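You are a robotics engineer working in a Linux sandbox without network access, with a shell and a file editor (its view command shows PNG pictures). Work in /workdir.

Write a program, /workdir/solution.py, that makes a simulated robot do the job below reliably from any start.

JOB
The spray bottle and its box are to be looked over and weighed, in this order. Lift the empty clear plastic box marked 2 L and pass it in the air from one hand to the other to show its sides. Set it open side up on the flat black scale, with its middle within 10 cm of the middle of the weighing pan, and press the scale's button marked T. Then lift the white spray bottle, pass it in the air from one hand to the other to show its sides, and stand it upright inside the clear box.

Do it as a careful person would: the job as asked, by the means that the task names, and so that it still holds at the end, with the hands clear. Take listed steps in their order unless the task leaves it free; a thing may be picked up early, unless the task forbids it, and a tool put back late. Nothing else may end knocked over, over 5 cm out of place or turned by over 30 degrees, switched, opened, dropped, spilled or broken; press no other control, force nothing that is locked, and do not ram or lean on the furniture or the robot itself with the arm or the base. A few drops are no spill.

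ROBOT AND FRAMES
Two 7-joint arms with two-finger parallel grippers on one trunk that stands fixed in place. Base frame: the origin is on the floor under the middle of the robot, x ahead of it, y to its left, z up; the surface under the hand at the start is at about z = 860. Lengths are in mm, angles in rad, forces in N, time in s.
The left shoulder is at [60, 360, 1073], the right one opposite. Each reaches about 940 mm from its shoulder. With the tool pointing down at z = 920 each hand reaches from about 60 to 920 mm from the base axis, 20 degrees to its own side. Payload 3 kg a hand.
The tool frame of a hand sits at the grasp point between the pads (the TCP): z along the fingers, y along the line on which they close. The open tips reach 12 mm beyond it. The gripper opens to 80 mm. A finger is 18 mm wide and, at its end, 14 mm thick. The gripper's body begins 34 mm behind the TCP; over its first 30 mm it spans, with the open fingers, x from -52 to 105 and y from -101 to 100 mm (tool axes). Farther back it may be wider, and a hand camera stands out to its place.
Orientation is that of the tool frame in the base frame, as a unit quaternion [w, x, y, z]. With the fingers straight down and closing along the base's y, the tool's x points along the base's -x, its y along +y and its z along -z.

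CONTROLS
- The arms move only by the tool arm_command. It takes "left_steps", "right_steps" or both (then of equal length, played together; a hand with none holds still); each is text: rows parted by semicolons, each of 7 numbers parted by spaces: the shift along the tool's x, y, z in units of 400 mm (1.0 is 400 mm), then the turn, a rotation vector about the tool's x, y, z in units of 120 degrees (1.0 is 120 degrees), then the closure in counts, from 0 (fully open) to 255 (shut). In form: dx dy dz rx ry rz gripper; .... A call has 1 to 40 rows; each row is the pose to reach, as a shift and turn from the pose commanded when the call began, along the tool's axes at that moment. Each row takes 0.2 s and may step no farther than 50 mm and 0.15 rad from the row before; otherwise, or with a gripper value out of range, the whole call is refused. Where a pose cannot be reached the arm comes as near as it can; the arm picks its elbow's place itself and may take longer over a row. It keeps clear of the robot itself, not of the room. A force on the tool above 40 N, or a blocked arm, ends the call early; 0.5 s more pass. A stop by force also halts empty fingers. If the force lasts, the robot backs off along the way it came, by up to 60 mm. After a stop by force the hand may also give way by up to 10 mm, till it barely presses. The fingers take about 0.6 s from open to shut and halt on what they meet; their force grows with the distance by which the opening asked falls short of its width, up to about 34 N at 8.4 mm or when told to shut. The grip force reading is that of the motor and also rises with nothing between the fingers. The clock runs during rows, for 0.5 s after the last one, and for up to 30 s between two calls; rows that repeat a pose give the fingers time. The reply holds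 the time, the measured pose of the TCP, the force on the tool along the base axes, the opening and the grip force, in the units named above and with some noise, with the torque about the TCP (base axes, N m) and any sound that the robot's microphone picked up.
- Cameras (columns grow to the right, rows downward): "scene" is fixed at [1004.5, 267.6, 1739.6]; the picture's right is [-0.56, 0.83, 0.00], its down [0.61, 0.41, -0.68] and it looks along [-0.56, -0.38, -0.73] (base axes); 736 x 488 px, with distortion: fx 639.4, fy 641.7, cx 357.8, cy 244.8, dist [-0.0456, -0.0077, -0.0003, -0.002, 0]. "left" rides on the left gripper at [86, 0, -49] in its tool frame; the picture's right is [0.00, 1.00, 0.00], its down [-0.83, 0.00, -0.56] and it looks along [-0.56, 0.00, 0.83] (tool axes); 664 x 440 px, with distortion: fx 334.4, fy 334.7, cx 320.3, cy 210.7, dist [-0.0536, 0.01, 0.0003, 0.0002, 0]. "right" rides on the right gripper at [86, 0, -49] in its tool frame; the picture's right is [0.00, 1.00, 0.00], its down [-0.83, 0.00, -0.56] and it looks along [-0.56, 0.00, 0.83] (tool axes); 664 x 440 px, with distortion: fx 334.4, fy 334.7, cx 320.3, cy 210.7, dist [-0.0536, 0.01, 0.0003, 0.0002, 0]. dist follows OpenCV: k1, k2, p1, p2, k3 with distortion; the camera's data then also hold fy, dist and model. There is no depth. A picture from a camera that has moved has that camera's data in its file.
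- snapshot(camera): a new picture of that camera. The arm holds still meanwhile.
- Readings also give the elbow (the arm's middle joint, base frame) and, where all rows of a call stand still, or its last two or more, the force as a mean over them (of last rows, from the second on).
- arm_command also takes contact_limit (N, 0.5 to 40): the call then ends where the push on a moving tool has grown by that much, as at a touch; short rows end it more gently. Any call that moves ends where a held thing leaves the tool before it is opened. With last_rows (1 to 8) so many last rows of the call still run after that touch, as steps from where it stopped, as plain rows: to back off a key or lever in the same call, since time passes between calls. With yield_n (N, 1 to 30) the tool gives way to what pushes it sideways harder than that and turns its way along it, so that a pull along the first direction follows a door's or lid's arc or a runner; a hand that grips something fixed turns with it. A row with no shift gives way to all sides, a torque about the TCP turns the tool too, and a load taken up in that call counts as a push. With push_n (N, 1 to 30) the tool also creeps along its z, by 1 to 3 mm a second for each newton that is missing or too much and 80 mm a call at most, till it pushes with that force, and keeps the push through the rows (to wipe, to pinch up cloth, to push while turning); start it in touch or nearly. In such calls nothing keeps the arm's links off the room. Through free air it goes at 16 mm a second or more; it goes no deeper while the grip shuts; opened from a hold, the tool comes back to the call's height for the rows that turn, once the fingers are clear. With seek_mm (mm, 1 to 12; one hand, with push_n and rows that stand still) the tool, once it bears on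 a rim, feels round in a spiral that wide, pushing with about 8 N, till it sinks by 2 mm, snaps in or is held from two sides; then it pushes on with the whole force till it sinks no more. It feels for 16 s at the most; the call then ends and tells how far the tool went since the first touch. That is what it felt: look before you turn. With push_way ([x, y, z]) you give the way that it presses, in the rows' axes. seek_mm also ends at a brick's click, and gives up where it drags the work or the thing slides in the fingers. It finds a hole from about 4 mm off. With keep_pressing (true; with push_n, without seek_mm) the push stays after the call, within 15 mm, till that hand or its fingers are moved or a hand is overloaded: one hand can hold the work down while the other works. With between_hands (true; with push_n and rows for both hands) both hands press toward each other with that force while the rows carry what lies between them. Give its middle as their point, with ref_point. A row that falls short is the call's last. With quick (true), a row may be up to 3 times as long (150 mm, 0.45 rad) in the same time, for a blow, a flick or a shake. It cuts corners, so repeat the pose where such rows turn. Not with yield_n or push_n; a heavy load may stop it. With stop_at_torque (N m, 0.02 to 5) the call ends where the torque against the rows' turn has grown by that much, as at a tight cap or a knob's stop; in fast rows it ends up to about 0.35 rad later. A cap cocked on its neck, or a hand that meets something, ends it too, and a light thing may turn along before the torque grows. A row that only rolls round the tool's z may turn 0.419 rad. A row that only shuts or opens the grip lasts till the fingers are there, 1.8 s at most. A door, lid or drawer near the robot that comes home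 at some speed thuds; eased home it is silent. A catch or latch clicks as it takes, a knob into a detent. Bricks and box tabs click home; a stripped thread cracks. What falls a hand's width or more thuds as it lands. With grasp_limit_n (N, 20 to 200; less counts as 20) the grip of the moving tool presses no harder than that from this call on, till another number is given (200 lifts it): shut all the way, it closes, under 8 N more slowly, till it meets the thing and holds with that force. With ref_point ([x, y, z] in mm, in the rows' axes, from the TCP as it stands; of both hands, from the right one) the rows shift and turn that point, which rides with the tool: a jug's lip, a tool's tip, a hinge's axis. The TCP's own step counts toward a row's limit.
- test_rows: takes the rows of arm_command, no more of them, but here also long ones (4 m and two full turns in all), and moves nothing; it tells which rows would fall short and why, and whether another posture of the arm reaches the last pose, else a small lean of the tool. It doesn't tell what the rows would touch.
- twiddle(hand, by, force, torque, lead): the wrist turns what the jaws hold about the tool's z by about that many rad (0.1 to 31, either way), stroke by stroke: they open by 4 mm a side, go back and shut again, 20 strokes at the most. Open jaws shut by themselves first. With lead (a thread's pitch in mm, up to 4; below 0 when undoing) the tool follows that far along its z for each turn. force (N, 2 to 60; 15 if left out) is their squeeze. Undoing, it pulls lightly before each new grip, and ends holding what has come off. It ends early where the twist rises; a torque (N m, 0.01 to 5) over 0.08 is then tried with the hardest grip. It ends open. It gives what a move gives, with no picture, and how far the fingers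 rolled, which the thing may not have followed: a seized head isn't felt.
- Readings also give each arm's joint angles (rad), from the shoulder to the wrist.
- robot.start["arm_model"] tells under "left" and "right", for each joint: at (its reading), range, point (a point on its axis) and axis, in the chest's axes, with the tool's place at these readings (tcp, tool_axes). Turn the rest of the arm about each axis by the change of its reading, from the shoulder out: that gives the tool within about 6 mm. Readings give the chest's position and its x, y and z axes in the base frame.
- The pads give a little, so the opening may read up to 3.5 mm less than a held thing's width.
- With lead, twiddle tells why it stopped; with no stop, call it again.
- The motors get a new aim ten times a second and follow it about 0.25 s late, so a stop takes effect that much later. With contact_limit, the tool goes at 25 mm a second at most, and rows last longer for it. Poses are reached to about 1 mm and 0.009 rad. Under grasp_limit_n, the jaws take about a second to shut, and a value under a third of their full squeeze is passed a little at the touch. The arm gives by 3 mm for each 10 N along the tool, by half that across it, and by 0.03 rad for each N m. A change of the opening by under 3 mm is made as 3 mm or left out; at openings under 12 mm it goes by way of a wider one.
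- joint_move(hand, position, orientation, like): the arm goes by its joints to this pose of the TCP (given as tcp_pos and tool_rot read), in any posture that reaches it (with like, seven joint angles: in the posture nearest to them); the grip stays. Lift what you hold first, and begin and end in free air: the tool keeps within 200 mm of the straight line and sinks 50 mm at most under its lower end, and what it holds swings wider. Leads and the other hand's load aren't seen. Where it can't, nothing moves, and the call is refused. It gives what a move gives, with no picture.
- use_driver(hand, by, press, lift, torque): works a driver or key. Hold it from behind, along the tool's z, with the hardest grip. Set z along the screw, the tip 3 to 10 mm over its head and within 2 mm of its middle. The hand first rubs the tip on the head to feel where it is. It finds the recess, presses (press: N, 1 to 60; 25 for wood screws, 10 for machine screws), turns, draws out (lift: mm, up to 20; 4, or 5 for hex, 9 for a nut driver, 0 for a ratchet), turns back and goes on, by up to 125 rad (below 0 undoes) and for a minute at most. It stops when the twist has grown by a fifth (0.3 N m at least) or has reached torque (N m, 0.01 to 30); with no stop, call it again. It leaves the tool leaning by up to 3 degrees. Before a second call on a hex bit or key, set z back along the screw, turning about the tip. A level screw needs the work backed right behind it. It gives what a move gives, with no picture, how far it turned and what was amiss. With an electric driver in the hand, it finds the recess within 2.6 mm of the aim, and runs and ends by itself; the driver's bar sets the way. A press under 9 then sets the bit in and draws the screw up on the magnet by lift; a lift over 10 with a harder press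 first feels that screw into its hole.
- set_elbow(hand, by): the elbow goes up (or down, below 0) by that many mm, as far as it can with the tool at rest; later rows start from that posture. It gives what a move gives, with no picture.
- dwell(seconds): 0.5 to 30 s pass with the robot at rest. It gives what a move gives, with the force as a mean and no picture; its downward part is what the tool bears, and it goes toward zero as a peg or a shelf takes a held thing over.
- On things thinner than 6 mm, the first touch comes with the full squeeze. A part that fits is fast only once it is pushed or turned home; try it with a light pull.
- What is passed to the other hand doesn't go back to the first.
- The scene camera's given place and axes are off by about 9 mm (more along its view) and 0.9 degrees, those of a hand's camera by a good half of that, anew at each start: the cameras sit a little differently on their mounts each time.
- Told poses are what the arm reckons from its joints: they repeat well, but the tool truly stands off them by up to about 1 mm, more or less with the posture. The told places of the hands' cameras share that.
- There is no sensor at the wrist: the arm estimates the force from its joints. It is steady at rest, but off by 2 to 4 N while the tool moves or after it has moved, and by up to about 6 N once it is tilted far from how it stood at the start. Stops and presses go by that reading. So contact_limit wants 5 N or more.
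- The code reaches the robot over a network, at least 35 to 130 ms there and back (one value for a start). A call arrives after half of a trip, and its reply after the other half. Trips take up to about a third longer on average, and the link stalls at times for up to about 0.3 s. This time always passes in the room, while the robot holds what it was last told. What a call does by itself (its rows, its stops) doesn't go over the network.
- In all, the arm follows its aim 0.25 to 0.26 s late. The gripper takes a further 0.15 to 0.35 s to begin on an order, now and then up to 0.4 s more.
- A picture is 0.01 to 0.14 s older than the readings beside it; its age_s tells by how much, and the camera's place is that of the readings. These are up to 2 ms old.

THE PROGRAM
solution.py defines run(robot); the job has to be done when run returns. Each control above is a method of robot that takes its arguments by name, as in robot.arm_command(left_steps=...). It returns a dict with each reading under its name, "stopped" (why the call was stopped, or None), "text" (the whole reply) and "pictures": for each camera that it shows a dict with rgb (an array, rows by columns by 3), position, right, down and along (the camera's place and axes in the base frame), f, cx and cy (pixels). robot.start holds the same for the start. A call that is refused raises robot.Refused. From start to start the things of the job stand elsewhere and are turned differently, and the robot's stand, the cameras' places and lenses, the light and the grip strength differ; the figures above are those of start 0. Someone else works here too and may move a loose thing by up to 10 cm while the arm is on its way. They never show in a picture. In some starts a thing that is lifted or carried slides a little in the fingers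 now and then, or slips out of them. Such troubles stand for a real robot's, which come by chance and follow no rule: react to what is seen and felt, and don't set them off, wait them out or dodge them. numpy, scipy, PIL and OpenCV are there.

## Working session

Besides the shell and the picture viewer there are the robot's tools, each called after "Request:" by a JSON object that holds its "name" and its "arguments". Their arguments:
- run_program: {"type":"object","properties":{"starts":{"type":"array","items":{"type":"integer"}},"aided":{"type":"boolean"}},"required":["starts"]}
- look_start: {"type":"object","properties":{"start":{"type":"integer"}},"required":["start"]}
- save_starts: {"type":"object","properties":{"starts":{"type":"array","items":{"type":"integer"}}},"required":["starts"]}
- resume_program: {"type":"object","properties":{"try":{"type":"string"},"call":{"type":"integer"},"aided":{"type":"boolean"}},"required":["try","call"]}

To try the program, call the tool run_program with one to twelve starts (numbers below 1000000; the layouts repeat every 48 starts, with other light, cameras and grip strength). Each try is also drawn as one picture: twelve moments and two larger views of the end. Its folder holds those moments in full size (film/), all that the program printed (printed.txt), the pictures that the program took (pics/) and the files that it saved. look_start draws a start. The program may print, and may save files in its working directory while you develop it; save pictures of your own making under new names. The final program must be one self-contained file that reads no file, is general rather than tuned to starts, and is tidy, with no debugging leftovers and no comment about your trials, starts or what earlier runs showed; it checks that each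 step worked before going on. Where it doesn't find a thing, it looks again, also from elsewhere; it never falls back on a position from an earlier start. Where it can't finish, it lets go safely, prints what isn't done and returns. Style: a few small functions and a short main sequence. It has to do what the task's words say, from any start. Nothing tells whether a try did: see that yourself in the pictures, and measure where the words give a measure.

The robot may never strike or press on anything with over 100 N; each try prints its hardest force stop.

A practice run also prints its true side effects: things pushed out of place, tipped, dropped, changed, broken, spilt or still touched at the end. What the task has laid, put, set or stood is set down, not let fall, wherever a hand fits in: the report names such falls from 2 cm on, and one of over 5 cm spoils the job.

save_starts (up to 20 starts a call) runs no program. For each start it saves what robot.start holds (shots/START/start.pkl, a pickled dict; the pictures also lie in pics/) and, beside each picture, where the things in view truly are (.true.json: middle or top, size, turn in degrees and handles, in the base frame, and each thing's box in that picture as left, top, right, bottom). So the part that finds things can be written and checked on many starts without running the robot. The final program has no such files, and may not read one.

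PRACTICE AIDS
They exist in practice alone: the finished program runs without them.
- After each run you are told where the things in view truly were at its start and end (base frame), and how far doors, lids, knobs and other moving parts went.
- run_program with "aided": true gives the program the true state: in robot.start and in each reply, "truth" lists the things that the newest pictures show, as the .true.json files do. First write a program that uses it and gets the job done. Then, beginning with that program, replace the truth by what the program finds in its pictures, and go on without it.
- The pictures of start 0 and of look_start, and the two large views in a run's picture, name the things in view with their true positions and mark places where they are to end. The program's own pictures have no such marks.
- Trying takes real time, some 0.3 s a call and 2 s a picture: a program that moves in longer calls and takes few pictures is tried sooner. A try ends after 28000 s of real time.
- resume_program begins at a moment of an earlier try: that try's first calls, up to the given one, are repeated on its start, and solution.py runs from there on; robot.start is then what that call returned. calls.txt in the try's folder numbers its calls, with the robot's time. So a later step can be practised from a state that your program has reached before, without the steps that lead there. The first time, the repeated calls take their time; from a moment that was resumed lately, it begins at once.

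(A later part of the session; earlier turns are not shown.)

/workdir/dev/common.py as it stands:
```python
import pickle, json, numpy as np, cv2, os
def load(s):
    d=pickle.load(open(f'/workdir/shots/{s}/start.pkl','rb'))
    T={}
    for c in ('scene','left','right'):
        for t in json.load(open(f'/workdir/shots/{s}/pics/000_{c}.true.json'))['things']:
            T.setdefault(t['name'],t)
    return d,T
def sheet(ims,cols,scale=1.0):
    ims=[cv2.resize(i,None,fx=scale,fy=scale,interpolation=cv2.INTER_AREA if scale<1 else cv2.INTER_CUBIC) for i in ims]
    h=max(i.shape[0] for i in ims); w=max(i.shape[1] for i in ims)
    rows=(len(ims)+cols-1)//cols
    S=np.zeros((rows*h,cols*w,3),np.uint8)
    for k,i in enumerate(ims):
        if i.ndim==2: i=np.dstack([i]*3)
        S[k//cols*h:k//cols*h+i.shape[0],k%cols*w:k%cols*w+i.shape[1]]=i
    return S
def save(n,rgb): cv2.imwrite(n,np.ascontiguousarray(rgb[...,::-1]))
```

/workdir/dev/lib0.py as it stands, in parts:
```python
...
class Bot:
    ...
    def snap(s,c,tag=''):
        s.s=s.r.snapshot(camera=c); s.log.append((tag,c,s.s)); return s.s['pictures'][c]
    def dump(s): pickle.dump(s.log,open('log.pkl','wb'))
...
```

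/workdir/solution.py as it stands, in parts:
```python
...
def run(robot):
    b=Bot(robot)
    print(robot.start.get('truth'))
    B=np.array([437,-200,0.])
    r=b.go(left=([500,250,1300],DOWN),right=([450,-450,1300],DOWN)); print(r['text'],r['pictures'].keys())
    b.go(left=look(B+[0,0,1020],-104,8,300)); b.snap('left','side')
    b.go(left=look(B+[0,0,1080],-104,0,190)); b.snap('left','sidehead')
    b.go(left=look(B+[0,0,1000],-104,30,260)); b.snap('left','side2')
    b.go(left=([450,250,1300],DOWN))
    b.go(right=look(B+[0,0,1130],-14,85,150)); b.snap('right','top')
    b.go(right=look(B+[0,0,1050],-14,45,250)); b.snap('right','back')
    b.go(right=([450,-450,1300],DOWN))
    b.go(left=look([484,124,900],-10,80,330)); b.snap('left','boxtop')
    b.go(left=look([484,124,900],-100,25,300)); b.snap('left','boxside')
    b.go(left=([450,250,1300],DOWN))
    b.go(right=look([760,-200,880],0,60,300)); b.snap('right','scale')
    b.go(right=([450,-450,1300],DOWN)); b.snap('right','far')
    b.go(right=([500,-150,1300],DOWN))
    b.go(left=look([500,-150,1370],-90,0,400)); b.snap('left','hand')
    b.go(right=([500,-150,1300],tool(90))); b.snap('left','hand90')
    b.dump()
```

Request:
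{"name": "run_program", "arguments": {"starts": [0], "aided": true}}

```text
start 0: the program crashed; ended at 6 s after 3 calls; force stops 0; side effects: none; picture: runs/005_start0/film.png
truly, at the start (base frame, mm): finished parts box middle [484.0, 124.0, 901.0], turned -10.0 degrees; bench scale pan top [783.0, -200.0, 878.0], turned -90.0 degrees; bench scale tare button middle [679.0, -255.0, 879.0], slid to -0.0 (shut 0.0, open 2.0); spray bottle middle [437.0, -200.0, 995.0], turned 166.0 degrees; tray top [484.0, 124.0, 864.0], turned -10.0 degrees; spray bottle trigger middle [473.0, -209.0, 1085.0], turned to -0.0 degrees (shut 0.0, open 20.0); thick printed peg middle [655.0, 55.0, 875.0], turned -90.0 degrees; printed peg middle [670.0, 105.0, 875.0], turned -90.0 degrees; index card middle [680.0, 235.0, 861.0], turned -94.0 degrees; printed hook middle [681.0, -16.0, 864.0], turned -140.0 degrees; filament scrap middle [683.0, -328.0, 861.0], turned -60.0 degrees; printed hook middle [751.0, 71.0, 864.0], turned -65.0 degrees
truly, at the end (base frame, mm): finished parts box middle [484.0, 124.0, 901.0], turned -10.0 degrees; bench scale pan top [783.0, -200.0, 878.0], turned -90.0 degrees; bench scale tare button middle [679.0, -255.0, 879.0], slid to -0.0 (shut 0.0, open 2.0); spray bottle middle [437.0, -200.0, 995.0], turned 166.0 degrees; tray top [484.0, 124.0, 864.0], turned -10.0 degrees; spray bottle trigger middle [473.0, -209.0, 1085.0], turned to -0.0 degrees (shut 0.0, open 20.0); thick printed peg middle [655.0, 55.0, 875.0], turned -90.0 degrees; printed hook middle [681.0, -16.0, 864.0], turned -140.0 degrees; printed peg middle [670.0, 105.0, 875.0], turned -90.0 degrees; printed test cube middle [760.0, -35.0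, 870.0], turned -75.0 degrees; printed hook middle [751.0, 71.0, 864.0], turned -65.0 degrees; index card middle [680.0, 235.0, 861.0], turned -94.0 degrees; bench scale middle [765.0, -200.0, 869.0], turned -90.0 degrees; printed base plate middle [785.0, 215.0, 866.0], turned -86.0 degrees; filament scrap middle [683.0, -328.0, 861.0], turned -60.0 degrees
truly, parts that move: bench scale tare button slides from 0 (shut) to 2 (open) mm: -0 at the start, -0 to -0 on the way, -0 at the end; spray bottle trigger turns from 0 (shut) to 20 (open) degrees: -0 at the start, -0 to -0 on the way, -0 at the end
 'tilt': 0, 'foot_top_z': [860.0, 862.0]}, {'name': 'printed hook', 'centre': [681.0, -16.0, 864.0], 'size': [46.0, 31.0, 9.0], 'yaw': -140.0, 'tilt': 0, 'foot_top_z': [860.0, 869.0]}, {'name': 'filament scrap', 'centre': [683.0, -328.0, 861.0], 'size': [48.0, 10.0, 2.0], 'yaw': -60.0, 'tilt': 0, 'foot_top_z': [860.0, 862.0]}, {'name': 'printed hook', 'centre': [751.0, 71.0, 864.0], 'size': [46.0, 31.0, 9.0], 'yaw': -65.0, 'tilt': 0, 'foot_top_z': [860.0, 869.0]}]
left t 1.8 [ 499.9  250.2 1300.2] err 0.3 0.000 F [0.5, 0.3, -0.6] M [0.03, -0.01, 0.09] op 80.0 0.1 q [0.243, -0.293, 0.002, 1.798, 0.002, 1.637, 0.244] 
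right t 1.8 [ 449.7 -450.2 1299.7] err 0.5 0.000 F [0.2, 0.6, 1.9] M [-0.18, -0.07, 0.1] op 80.0 0.1 q [-0.019, -0.459, -0.15, 1.943, -0.066, 1.655, -0.159] 
t: 1.8
left_tcp_pos: [499.9, 250.2, 1300.2]
left_tool_rot: [0.0, 0.0, 1.0, 0.0]
left_contact_force: [0.5, 0.3, -0.6]
left_wrist_torque: [0.03, -0.01, 0.09]
left_opening: 80.0
left_grip_force: 0.1
left_joint angles: [0.243, -0.293, 0.002, 1.798, 0.002, 1.637, 0.244]
left_elbow: [48.0, 362.9, 1399.0]
right_tcp_pos: [449.7, -450.2, 1299.7]
right_tool_rot: [0.0, 0.0, 1.0, 0.0]
right_contact_force: [0.2, 0.6, 1.9]
right_wrist_torque: [-0.18, -0.07, 0.1]
right_opening: 80.0
right_grip_force: 0.1
right_joint angles: [-0.019, -0.459, -0.15, 1.943, -0.066, 1.655, -0.159]
right_elbow: [-7.0, -371.0, 1391.9]
left joints allow a turn about the tool's z of: [4.014, -1.92]
right joints allow a turn about the tool's z of: [2.443, -4.887]
chest position: [-0.0, 0.0, 1073.2]
chest axes: [[1.0, 0.0, 0.0001], [0.0, 1.0, 0.0], [-0.0001, 0.0, 1.0]] dict_keys([])
left t 5.6 [ 485.7   -3.4 1092.4] err 0.6 0.008 F [0.2, 0.2, -0.8] M [-0.19, -0.15, 0.23] op 80.0 0.0 q [0.752, -0.056, -0.236, 2.208, 0.995, 0.993, -1.873] 
Traceback (most recent call last):
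  File "solution.py", line 41, in run
    b.go(left=look(B+[0,0,1080],-104,0,190)); b.snap('left','sidehead')
    ~~~~^^^^^^^^^^^^^^^^^^^^^^^^^^^^^^^^^^^^
  File "solution.py", line 15, in go
    st={h:s.pose(h) for h in goals}
          ~~~~~~^^^
  File "solution.py", line 13, in pose
    w,x,y,z=s.s[h+'_tool_rot']; return np.array(s.s[h+'_tcp_pos'],float),Rot.from_quat([x,y,z,w]).as_matrix()
            ~~~^^^^^^^^^^^^^^^
KeyError: 'left_tool_rot'
```

```bash
cd /workdir; sed -i "s/s.s=s.r.snapshot(camera=c); s.log.append((tag,c,s.s)); return s.s\['pictures'\]\[c\]/r=s.r.snapshot(camera=c); s.log.append((tag,c,{**s.s,**r})); return r['pictures'][c]/" dev/lib0.py solution.py; sed -i "/print(robot.start.get('truth'))/d; s/; print(r\['text'\],r\['pictures'\].keys())//" solution.py; grep -n "def snap" -A1 solution.py; ls runs/005_start0 runs/005_start0/*; cat runs/005_start0/calls.txt | cut -c1-200
```

```text
29:    def snap(s,c,tag=''):
30-        r=s.r.snapshot(camera=c); s.log.append((tag,c,{**s.s,**r})); return r['pictures'][c]
runs/005_start0/calls.txt
runs/005_start0/film.png
runs/005_start0/printed.txt
runs/005_start0/solution.py

runs/005_start0:
calls.txt
film
film.png
pics
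printed.txt
solution.py

runs/005_start0/film:
00_0s.png
01_0s.png
02_0s.png
03_6s.png
04_6s.png
05_6s.png
06_6s.png
07_6s.png
08_6s.png
09_6s.png
10_6s.png
11_6s.png

runs/005_start0/pics:
000_left.json
000_left.png
000_right.json
000_right.png
000_scene.json
000_scene.png
004_left.json
004_left.png
1 1.8 s arm_command
2 5.6 s arm_command
3 5.6 s snapshot
```

Request:
{"name": "run_program", "arguments": {"starts": [0], "aided": true}}

```text
start 0: the program ran to its end; ended at 44 s after 27 calls; force stops 0; side effects: none; picture: runs/006_start0/film.png
truly, at the start (base frame, mm): finished parts box middle [484.0, 124.0, 901.0], turned -10.0 degrees; bench scale pan top [783.0, -200.0, 878.0], turned -90.0 degrees; bench scale tare button middle [679.0, -255.0, 879.0], slid to -0.0 (shut 0.0, open 2.0); spray bottle middle [437.0, -200.0, 995.0], turned 166.0 degrees; tray top [484.0, 124.0, 864.0], turned -10.0 degrees; spray bottle trigger middle [473.0, -209.0, 1085.0], turned to -0.0 degrees (shut 0.0, open 20.0); thick printed peg middle [655.0, 55.0, 875.0], turned -90.0 degrees; printed peg middle [670.0, 105.0, 875.0], turned -90.0 degrees; index card middle [680.0, 235.0, 861.0], turned -94.0 degrees; printed hook middle [681.0, -16.0, 864.0], turned -140.0 degrees; filament scrap middle [683.0, -328.0, 861.0], turned -60.0 degrees; printed hook middle [751.0, 71.0, 864.0], turned -65.0 degrees
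truly, at the end (base frame, mm): finished parts box middle [484.0, 124.0, 901.0], turned -10.0 degrees; bench scale pan top [783.0, -200.0, 878.0], turned -90.0 degrees; bench scale tare button middle [679.0, -255.0, 879.0], slid to -0.0 (shut 0.0, open 2.0); spray bottle middle [437.0, -200.0, 995.0], turned 166.0 degrees; tray top [484.0, 124.0, 864.0], turned -10.0 degrees; spray bottle trigger middle [473.0, -209.0, 1085.0], turned to -0.0 degrees (shut 0.0, open 20.0)
truly, parts that move: bench scale tare button slides from 0 (shut) to 2 (open) mm: -0 at the start, -0 to -0 on the way, -0 at the end; spray bottle trigger turns from 0 (shut) to 20 (open) degrees: -0 at the start, -0 to -0 on the way, -0 at the end; printer file button slides from 0 (shut) to 2 (open) mm: -0 at the start, -0 to -0 on the way, -0 at the end; print head slides from 0 (shut) to 100 (open) mm: 90 at the start, 90 to 90 on the way, 90 at the end
-450.2 1300.3] err 0.4 0.002 F [0.6, 0.7, 1.8] M [-0.15, -0.01, 0.16] op 80.0 0.1 q [-0.019, -0.459, -0.15, 1.939, -0.066, 1.655, -0.159] 
left t 5.5 [ 485.9   -3.5 1091.9] err 0.8 0.005 F [0.1, 0.1, -0.8] M [-0.18, -0.04, 0.23] op 80.0 0.0 q [0.752, -0.052, -0.237, 2.204, 0.998, 1.002, -1.883] 
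left t 7.0 [ 461.6 -103.1 1123.7] err 1.2 0.006 F [0.0, -0.6, -1.5] M [-0.11, -0.11, 0.33] op 80.0 0.1 q [0.822, 0.017, -0.141, 2.094, 1.185, 0.937, -1.843] 
left t 8.7 [ 468.5  -76.1 1123.7] err 1.6 0.004 F [-0.4, -0.5, -2.5] M [-0.11, -0.13, 0.01] op 80.0 0.0 q [0.836, 0.01, -0.113, 1.993, 0.483, 0.977, -1.337] 
left t 12.5 [ 448.8  250.8 1298.4] err 2.2 0.009 F [0.3, -0.9, -1.1] M [0.12, 0.05, 0.09] op 80.0 0.0 q [0.412, -0.445, -0.103, 1.937, -0.038, 1.648, 0.321] 
right t 14.7 [ 474.5 -209.3 1193.9] err 1.0 0.007 F [-0.7, 2.0, 0.5] M [-0.19, 0.02, 0.29] op 80.0 0.0 q [0.106, -0.08, 0.119, 1.815, 0.241, 1.866, 0.48] 
right t 16.7 [ 355.9 -179.3 1194.6] err 0.8 0.008 F [-0.1, 1.6, 0.1] M [-0.21, 0.08, 0.03] op 80.0 0.0 q [0.188, -0.815, 0.316, 2.473, 0.113, 1.304, 0.654] 
right t 19.1 [ 451.2 -450.3 1300.4] err 1.3 0.004 F [-0.1, 3.0, 0.9] M [-0.33, 0.01, 0.05] op 80.0 0.1 q [0.086, -0.463, -0.227, 1.934, -0.099, 1.66, -0.129] 
left t 21.1 [ 484.7  124.3 1144.1] err 1.1 0.006 F [0.8, -0.2, -0.5] M [-0.09, -0.04, 0.0] op 80.0 0.1 q [0.489, 0.033, -0.031, 1.796, 0.112, 1.719, 0.276] 
left t 24.8 [ 513.1  294.1 1028.7] err 0.9 0.006 F [-0.8, -1.1, -1.9] M [0.08, -0.15, 0.26] op 80.0 0.0 q [0.45, -0.166, -0.473, 2.379, 0.522, 1.08, -2.044] 
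left t 28.4 [ 450.4  249.6 1300.3] err 0.6 0.006 F [-0.3, -1.1, -0.9] M [0.07, -0.15, 0.07] op 80.0 0.1 q [0.129, -0.438, 0.11, 1.923, 0.04, 1.655, 0.23] 
right t 31.5 [ 691.8 -199.7 1083.4] err 1.3 0.008 F [-0.1, 2.6, -0.9] M [-0.35, -0.04, 0.13] op 80.0 0.1 q [0.257, 0.363, -0.014, 1.529, 0.016, 1.325, 0.239] 
right t 34.7 [ 449.8 -451.7 1298.8] err 2.1 0.004 F [0.8, 0.3, 0.4] M [-0.15, 0.08, 0.11] op 80.0 0.1 q [0.094, -0.469, -0.236, 1.944, -0.103, 1.655, -0.124] 
right t 37.3 [ 499.5 -149.8 1300.4] err 0.7 0.002 F [-1.7, 1.3, -0.1] M [-0.17, -0.11, 0.1] op 80.0 0.0 q [0.26, -0.192, 0.162, 1.691, 0.03, 1.639, 0.422] 
left t 40.9 [ 500.4  161.6 1414.1] err 0.8 0.004 F [0.2, 0.3, -2.4] M [-0.38, -0.32, 0.2] op 80.0 0.0 q [0.614, -0.358, -0.412, 1.799, 0.813, 1.454, -1.368] 
right t 44.3 [ 500.  -149.8 1299.4] err 0.6 0.005 F [0.7, 3.1, 0.6] M [-0.45, 0.2, 0.07] op 80.0 0.1 q [0.374, -0.187, 0.063, 1.689, 0.012, 1.641, -1.138]
```

```bash
cd /workdir; ls runs/006_start0 runs/006_start0/pics | head -60; python3 -c "
import sys; sys.path.insert(0,'dev')
from common import *
import glob
L=pickle.load(open(glob.glob('runs/006_start0/**/log.pkl',recursive=True)[0],'rb'))
print([l[0] for l in L])
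save('out/a.png',sheet([l[2]['pictures'][l[1]]['rgb'] for l in L],3,1.0))
"
```

```text
runs/006_start0:
calls.txt
film
film.png
log.pkl
pics
printed.txt
solution.py

runs/006_start0/pics:
000_left.json
000_left.png
000_right.json
000_right.png
000_scene.json
000_scene.png
004_left.json
004_left.png
006_left.json
006_left.png
008_left.json
008_left.png
012_right.json
012_right.png
014_right.json
014_right.png
018_left.json
018_left.png
021_left.json
021_left.png
025_right.json
025_right.png
027_right.json
027_right.png
031_left.json
031_left.png
034_left.json
034_left.png
['side', 'sidehead', 'side2', 'top', 'back', 'boxtop', 'boxside', 'scale', 'far', 'hand', 'hand90']
```

View /workdir/out/a.png

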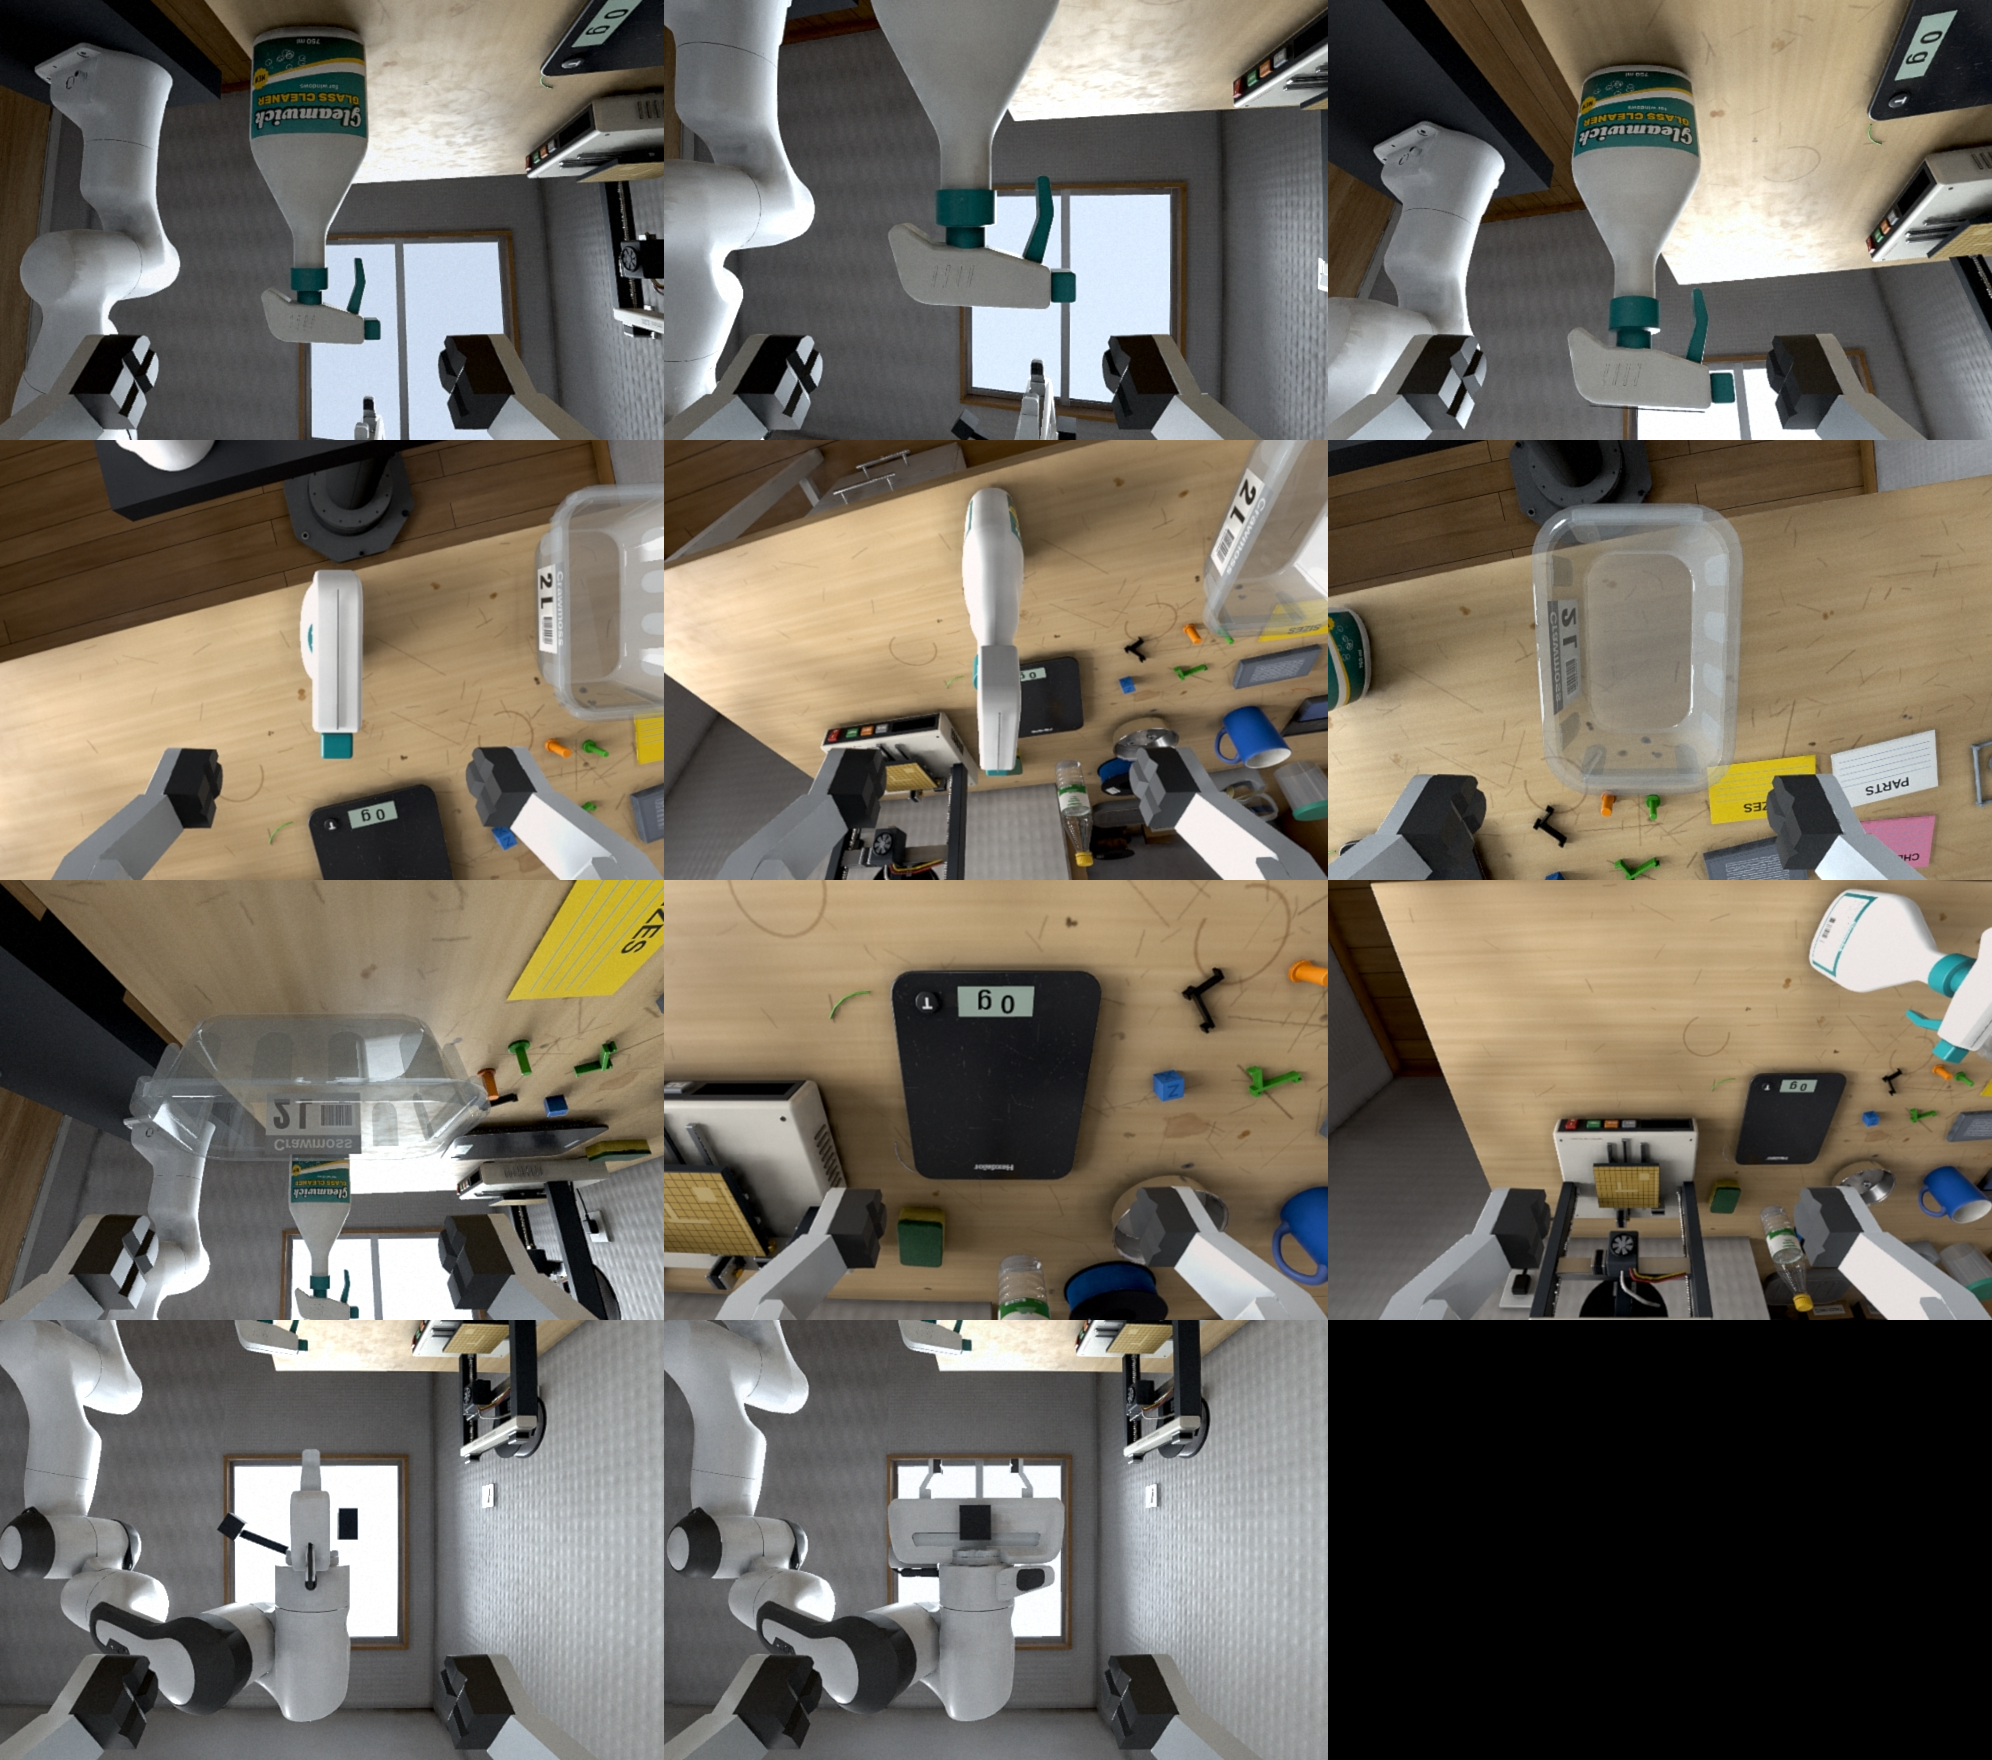

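```bash
cd /workdir; cat >> dev/common.py <<'E'
def proj(p,X):
    X=np.asarray(X,float)-p['position']; z=X@p['along']; x=X@p['right']/z; y=X@p['down']/z
    k1,k2,p1,p2,k3=p['dist']; r=x*x+y*y; s=1+k1*r+k2*r*r
    return np.stack([p['f']*(x*s+2*p1*x*y+p2*(r+2*x*x))+p['cx'],p['fy']*(y*s+p1*(r+2*y*y)+2*p2*x*y)+p['cy']],-1)
def rect(p,o,u,v,ur,vr,k=3,grid=10,gain=1.0):
    a=np.arange(ur[0],ur[1],1/k); b=np.arange(vr[1],vr[0],-1/k)
    X=np.array(o,float)+a[None,:,None]*np.array(u,float)+b[:,None,None]*np.array(v,float)
    uv=proj(p,X).astype(np.float32); im=cv2.remap(p['rgb'],uv[...,0],uv[...,1],cv2.INTER_CUBIC)
    im=np.clip(im*gain,0,255).astype(np.uint8); ov=im.copy()
    if grid:
        for g in range(int(np.ceil(ur[0]/grid))*grid,ur[1],grid):
            c=int((g-ur[0])*k); cv2.line(ov,(c,0),(c,len(b)),(255,0,0) if g%(5*grid)==0 else (0,0,255),1)
        for g in range(int(np.ceil(vr[0]/grid))*grid,vr[1],grid):
            c=int((vr[1]-g)*k); cv2.line(ov,(0,c),(len(a),c),(255,0,0) if g%(5*grid)==0 else (0,0,255),1)
        im=cv2.addWeighted(im,0.7,ov,0.3,0)
        for g in range(int(np.ceil(ur[0]/grid/5))*grid*5,ur[1],grid*5): cv2.putText(im,str(g),(int((g-ur[0])*k)+2,12),0,0.45,(255,255,0),1)
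        for g in range(int(np.ceil(vr[0]/grid/5))*grid*5,vr[1],grid*5): cv2.putText(im,str(g),(2,int((vr[1]-g)*k)-2),0,0.45,(255,255,0),1)
    return im
def logs(run):
    return {l[0]:(l[2]['pictures'][l[1]],l[2]) for l in pickle.load(open(f'/workdir/runs/{run}/log.pkl','rb'))}
E
python3 -c "
import sys; sys.path.insert(0,'dev')
from common import *
L=logs('006_start0')
a=np.radians(-14); u=[np.cos(a),np.sin(a),0]; v=[-np.sin(a),np.cos(a),0]
ims=[rect(L['side'][0],[437,-200,860],u,[0,0,1],(-80,80),(-10,290),gain=1.6),rect(L['sidehead'][0],[437,-200,860],u,[0,0,1],(-80,80),(-10,290),gain=1.6),rect(L['back'][0],[437,-200,860],v,[0,0,1],(-50,50),(-10,290)),rect(L['top'][0],[437,-200,1128],v,u,(-50,50),(-80,80)),
rect(L['hand'][0],[500,-150,1300],[-1,0,0],[0,0,1],(-70,120),(-30,270),gain=1.3)]
H=max(i.shape[0] for i in ims)
save('out/a.png',np.hstack([np.pad(i,((0,H-i.shape[0]),(0,0),(0,0))) for i in ims]))
a=np.radians(-10); u=[np.cos(a),np.sin(a),0]; v=[-np.sin(a),np.cos(a),0]
ims=[rect(L['boxtop'][0],[484,124,942],v,u,(-100,100),(-140,140)),rect(L['boxtop'][0],[484,124,862],v,u,(-100,100),(-140,140)),rect(L['scale'][0],[783,-200,878],[0,-1,0],[1,0,0],(-100,100),(-160,120))]
save('out/b.png',np.hstack(ims))
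"
```

```text
(no output)
```

View /workdir/out/a.png

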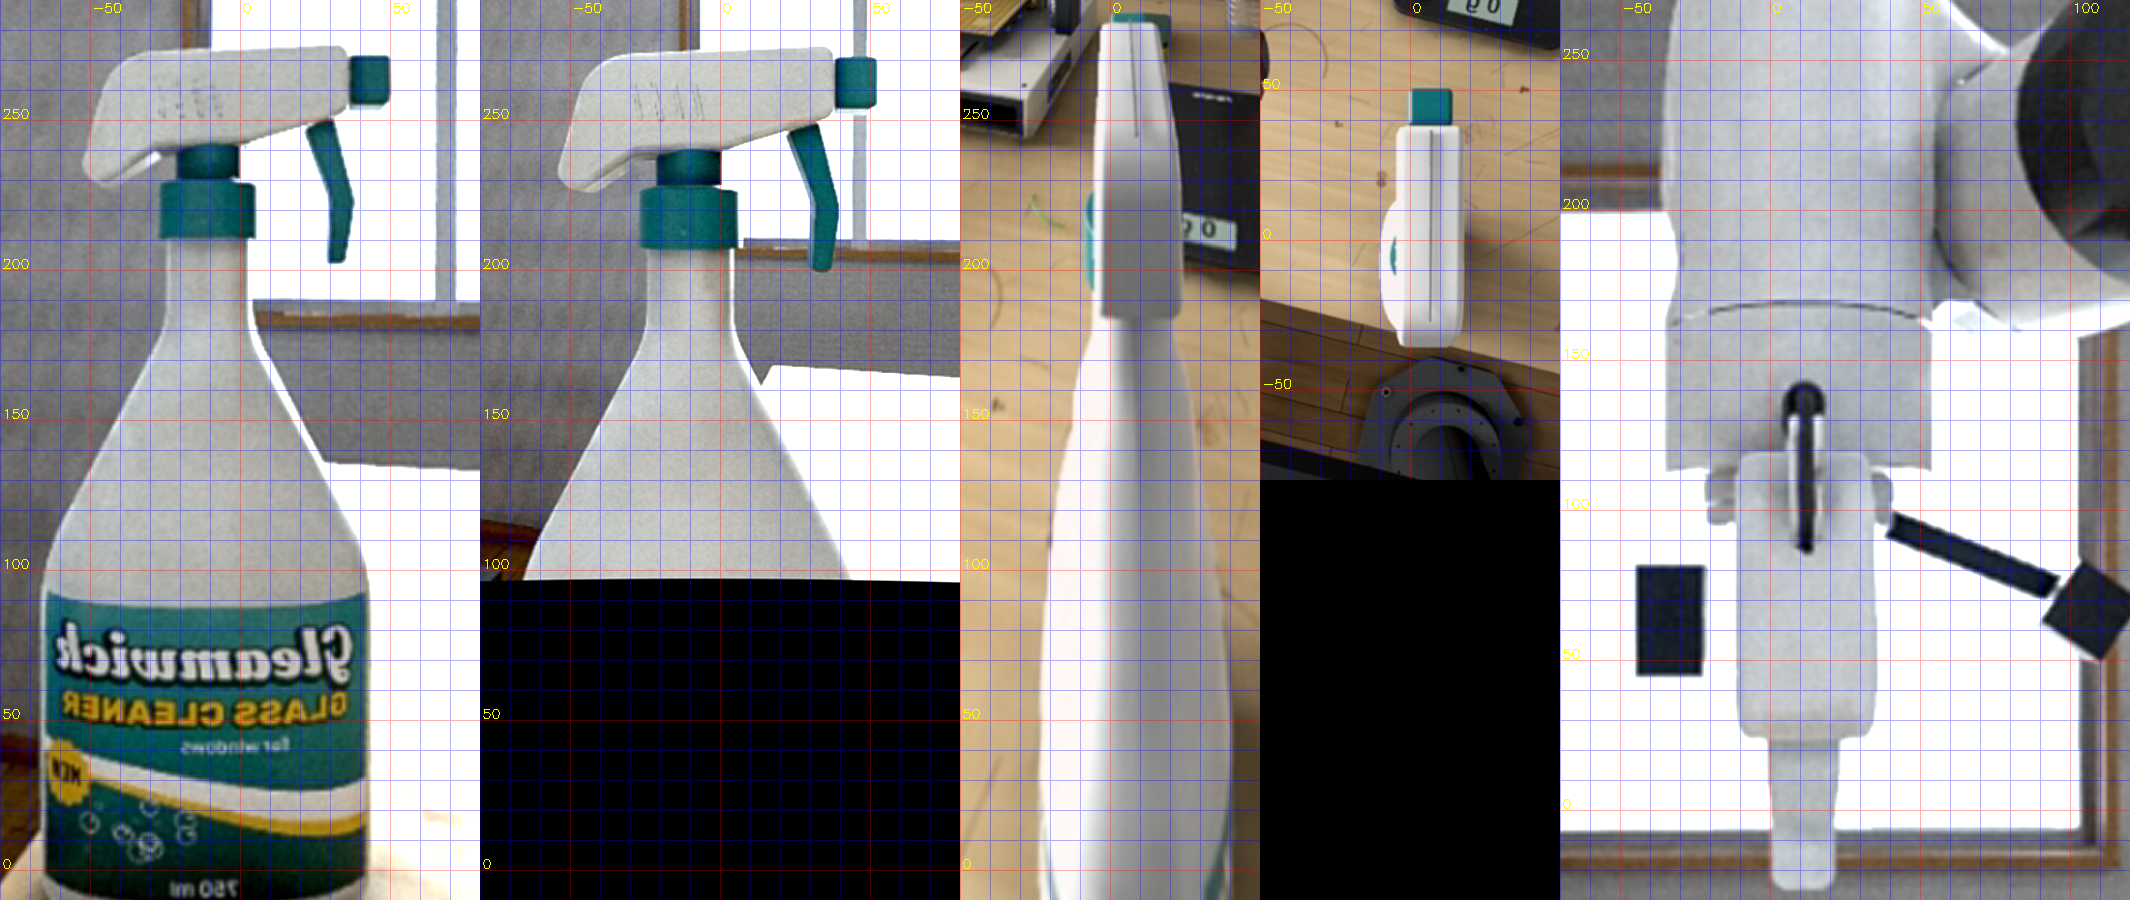

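View /workdir/out/b.png

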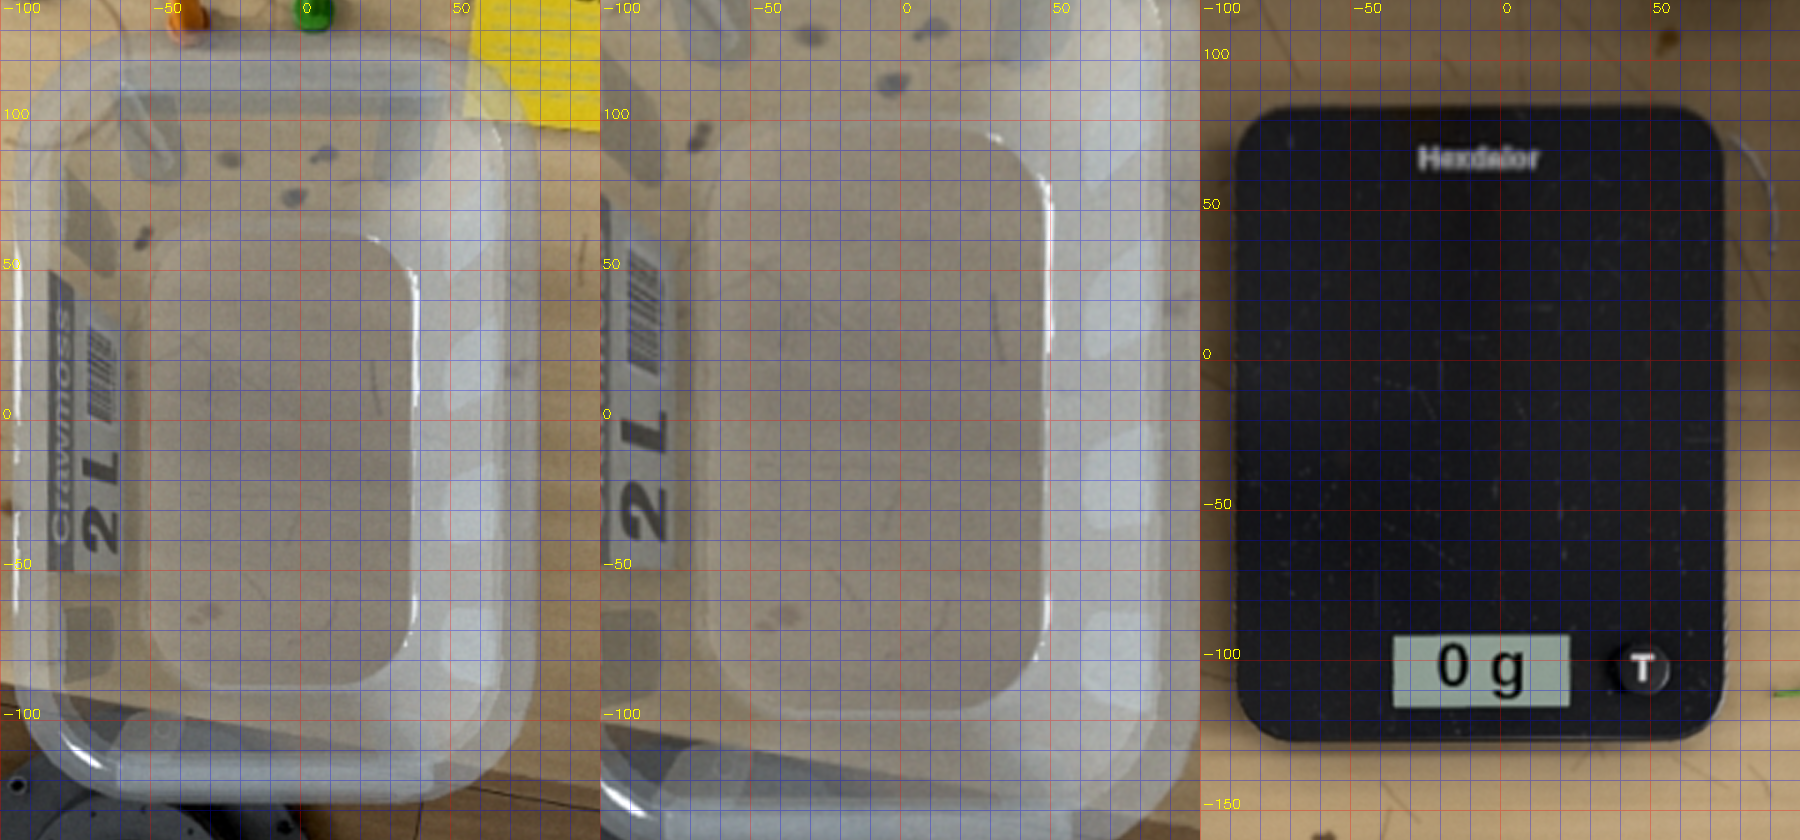

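```bash
cd /workdir
python3 -c "
import sys; sys.path.insert(0,'dev')
from common import *
for s in (0,1,2,3,4,8,22):
    d,T=load(s); P=np.array(T['bench scale pan']['top'])
    print(s,P,{k:(np.array(v.get('centre',v.get('top')))-P)[:2].tolist() for k,v in T.items() if k in ('printed test cube','thick printed peg','filament scrap')})
L=logs('006_start0')
ims=[rect(L[k][0],[0,0,860],[0,-1,0],[1,0,0],(-250,900),(280,1150),k=0.8,grid=50) for k in ('far','back')]
save('out/a.png',np.hstack(ims))
"
```

```text
0 [ 783. -200.  878.] {'thick printed peg': [-128.0, 255.0], 'filament scrap': [-100.0, -128.0]}
1 [ 783. -100.  878.] {'thick printed peg': [-128.0, 255.0], 'filament scrap': [-100.0, -128.0]}
2 [ 783. -150.  878.] {'thick printed peg': [-128.0, 255.0], 'filament scrap': [-100.0, -128.0]}
3 [ 733. -150.  878.] {'thick printed peg': [-128.0, 255.0], 'filament scrap': [-100.0, -128.0], 'printed test cube': [-23.0, 165.0]}
4 [ 833. -150.  878.] {'thick printed peg': [-128.0, 255.0]}
8 [ 783. -100.  878.] {'thick printed peg': [-128.0, 255.0], 'filament scrap': [-100.0, -128.0]}
22 [ 783. -100.  878.] {'thick printed peg': [-128.0, 255.0], 'filament scrap': [-100.0, -128.0]}
```

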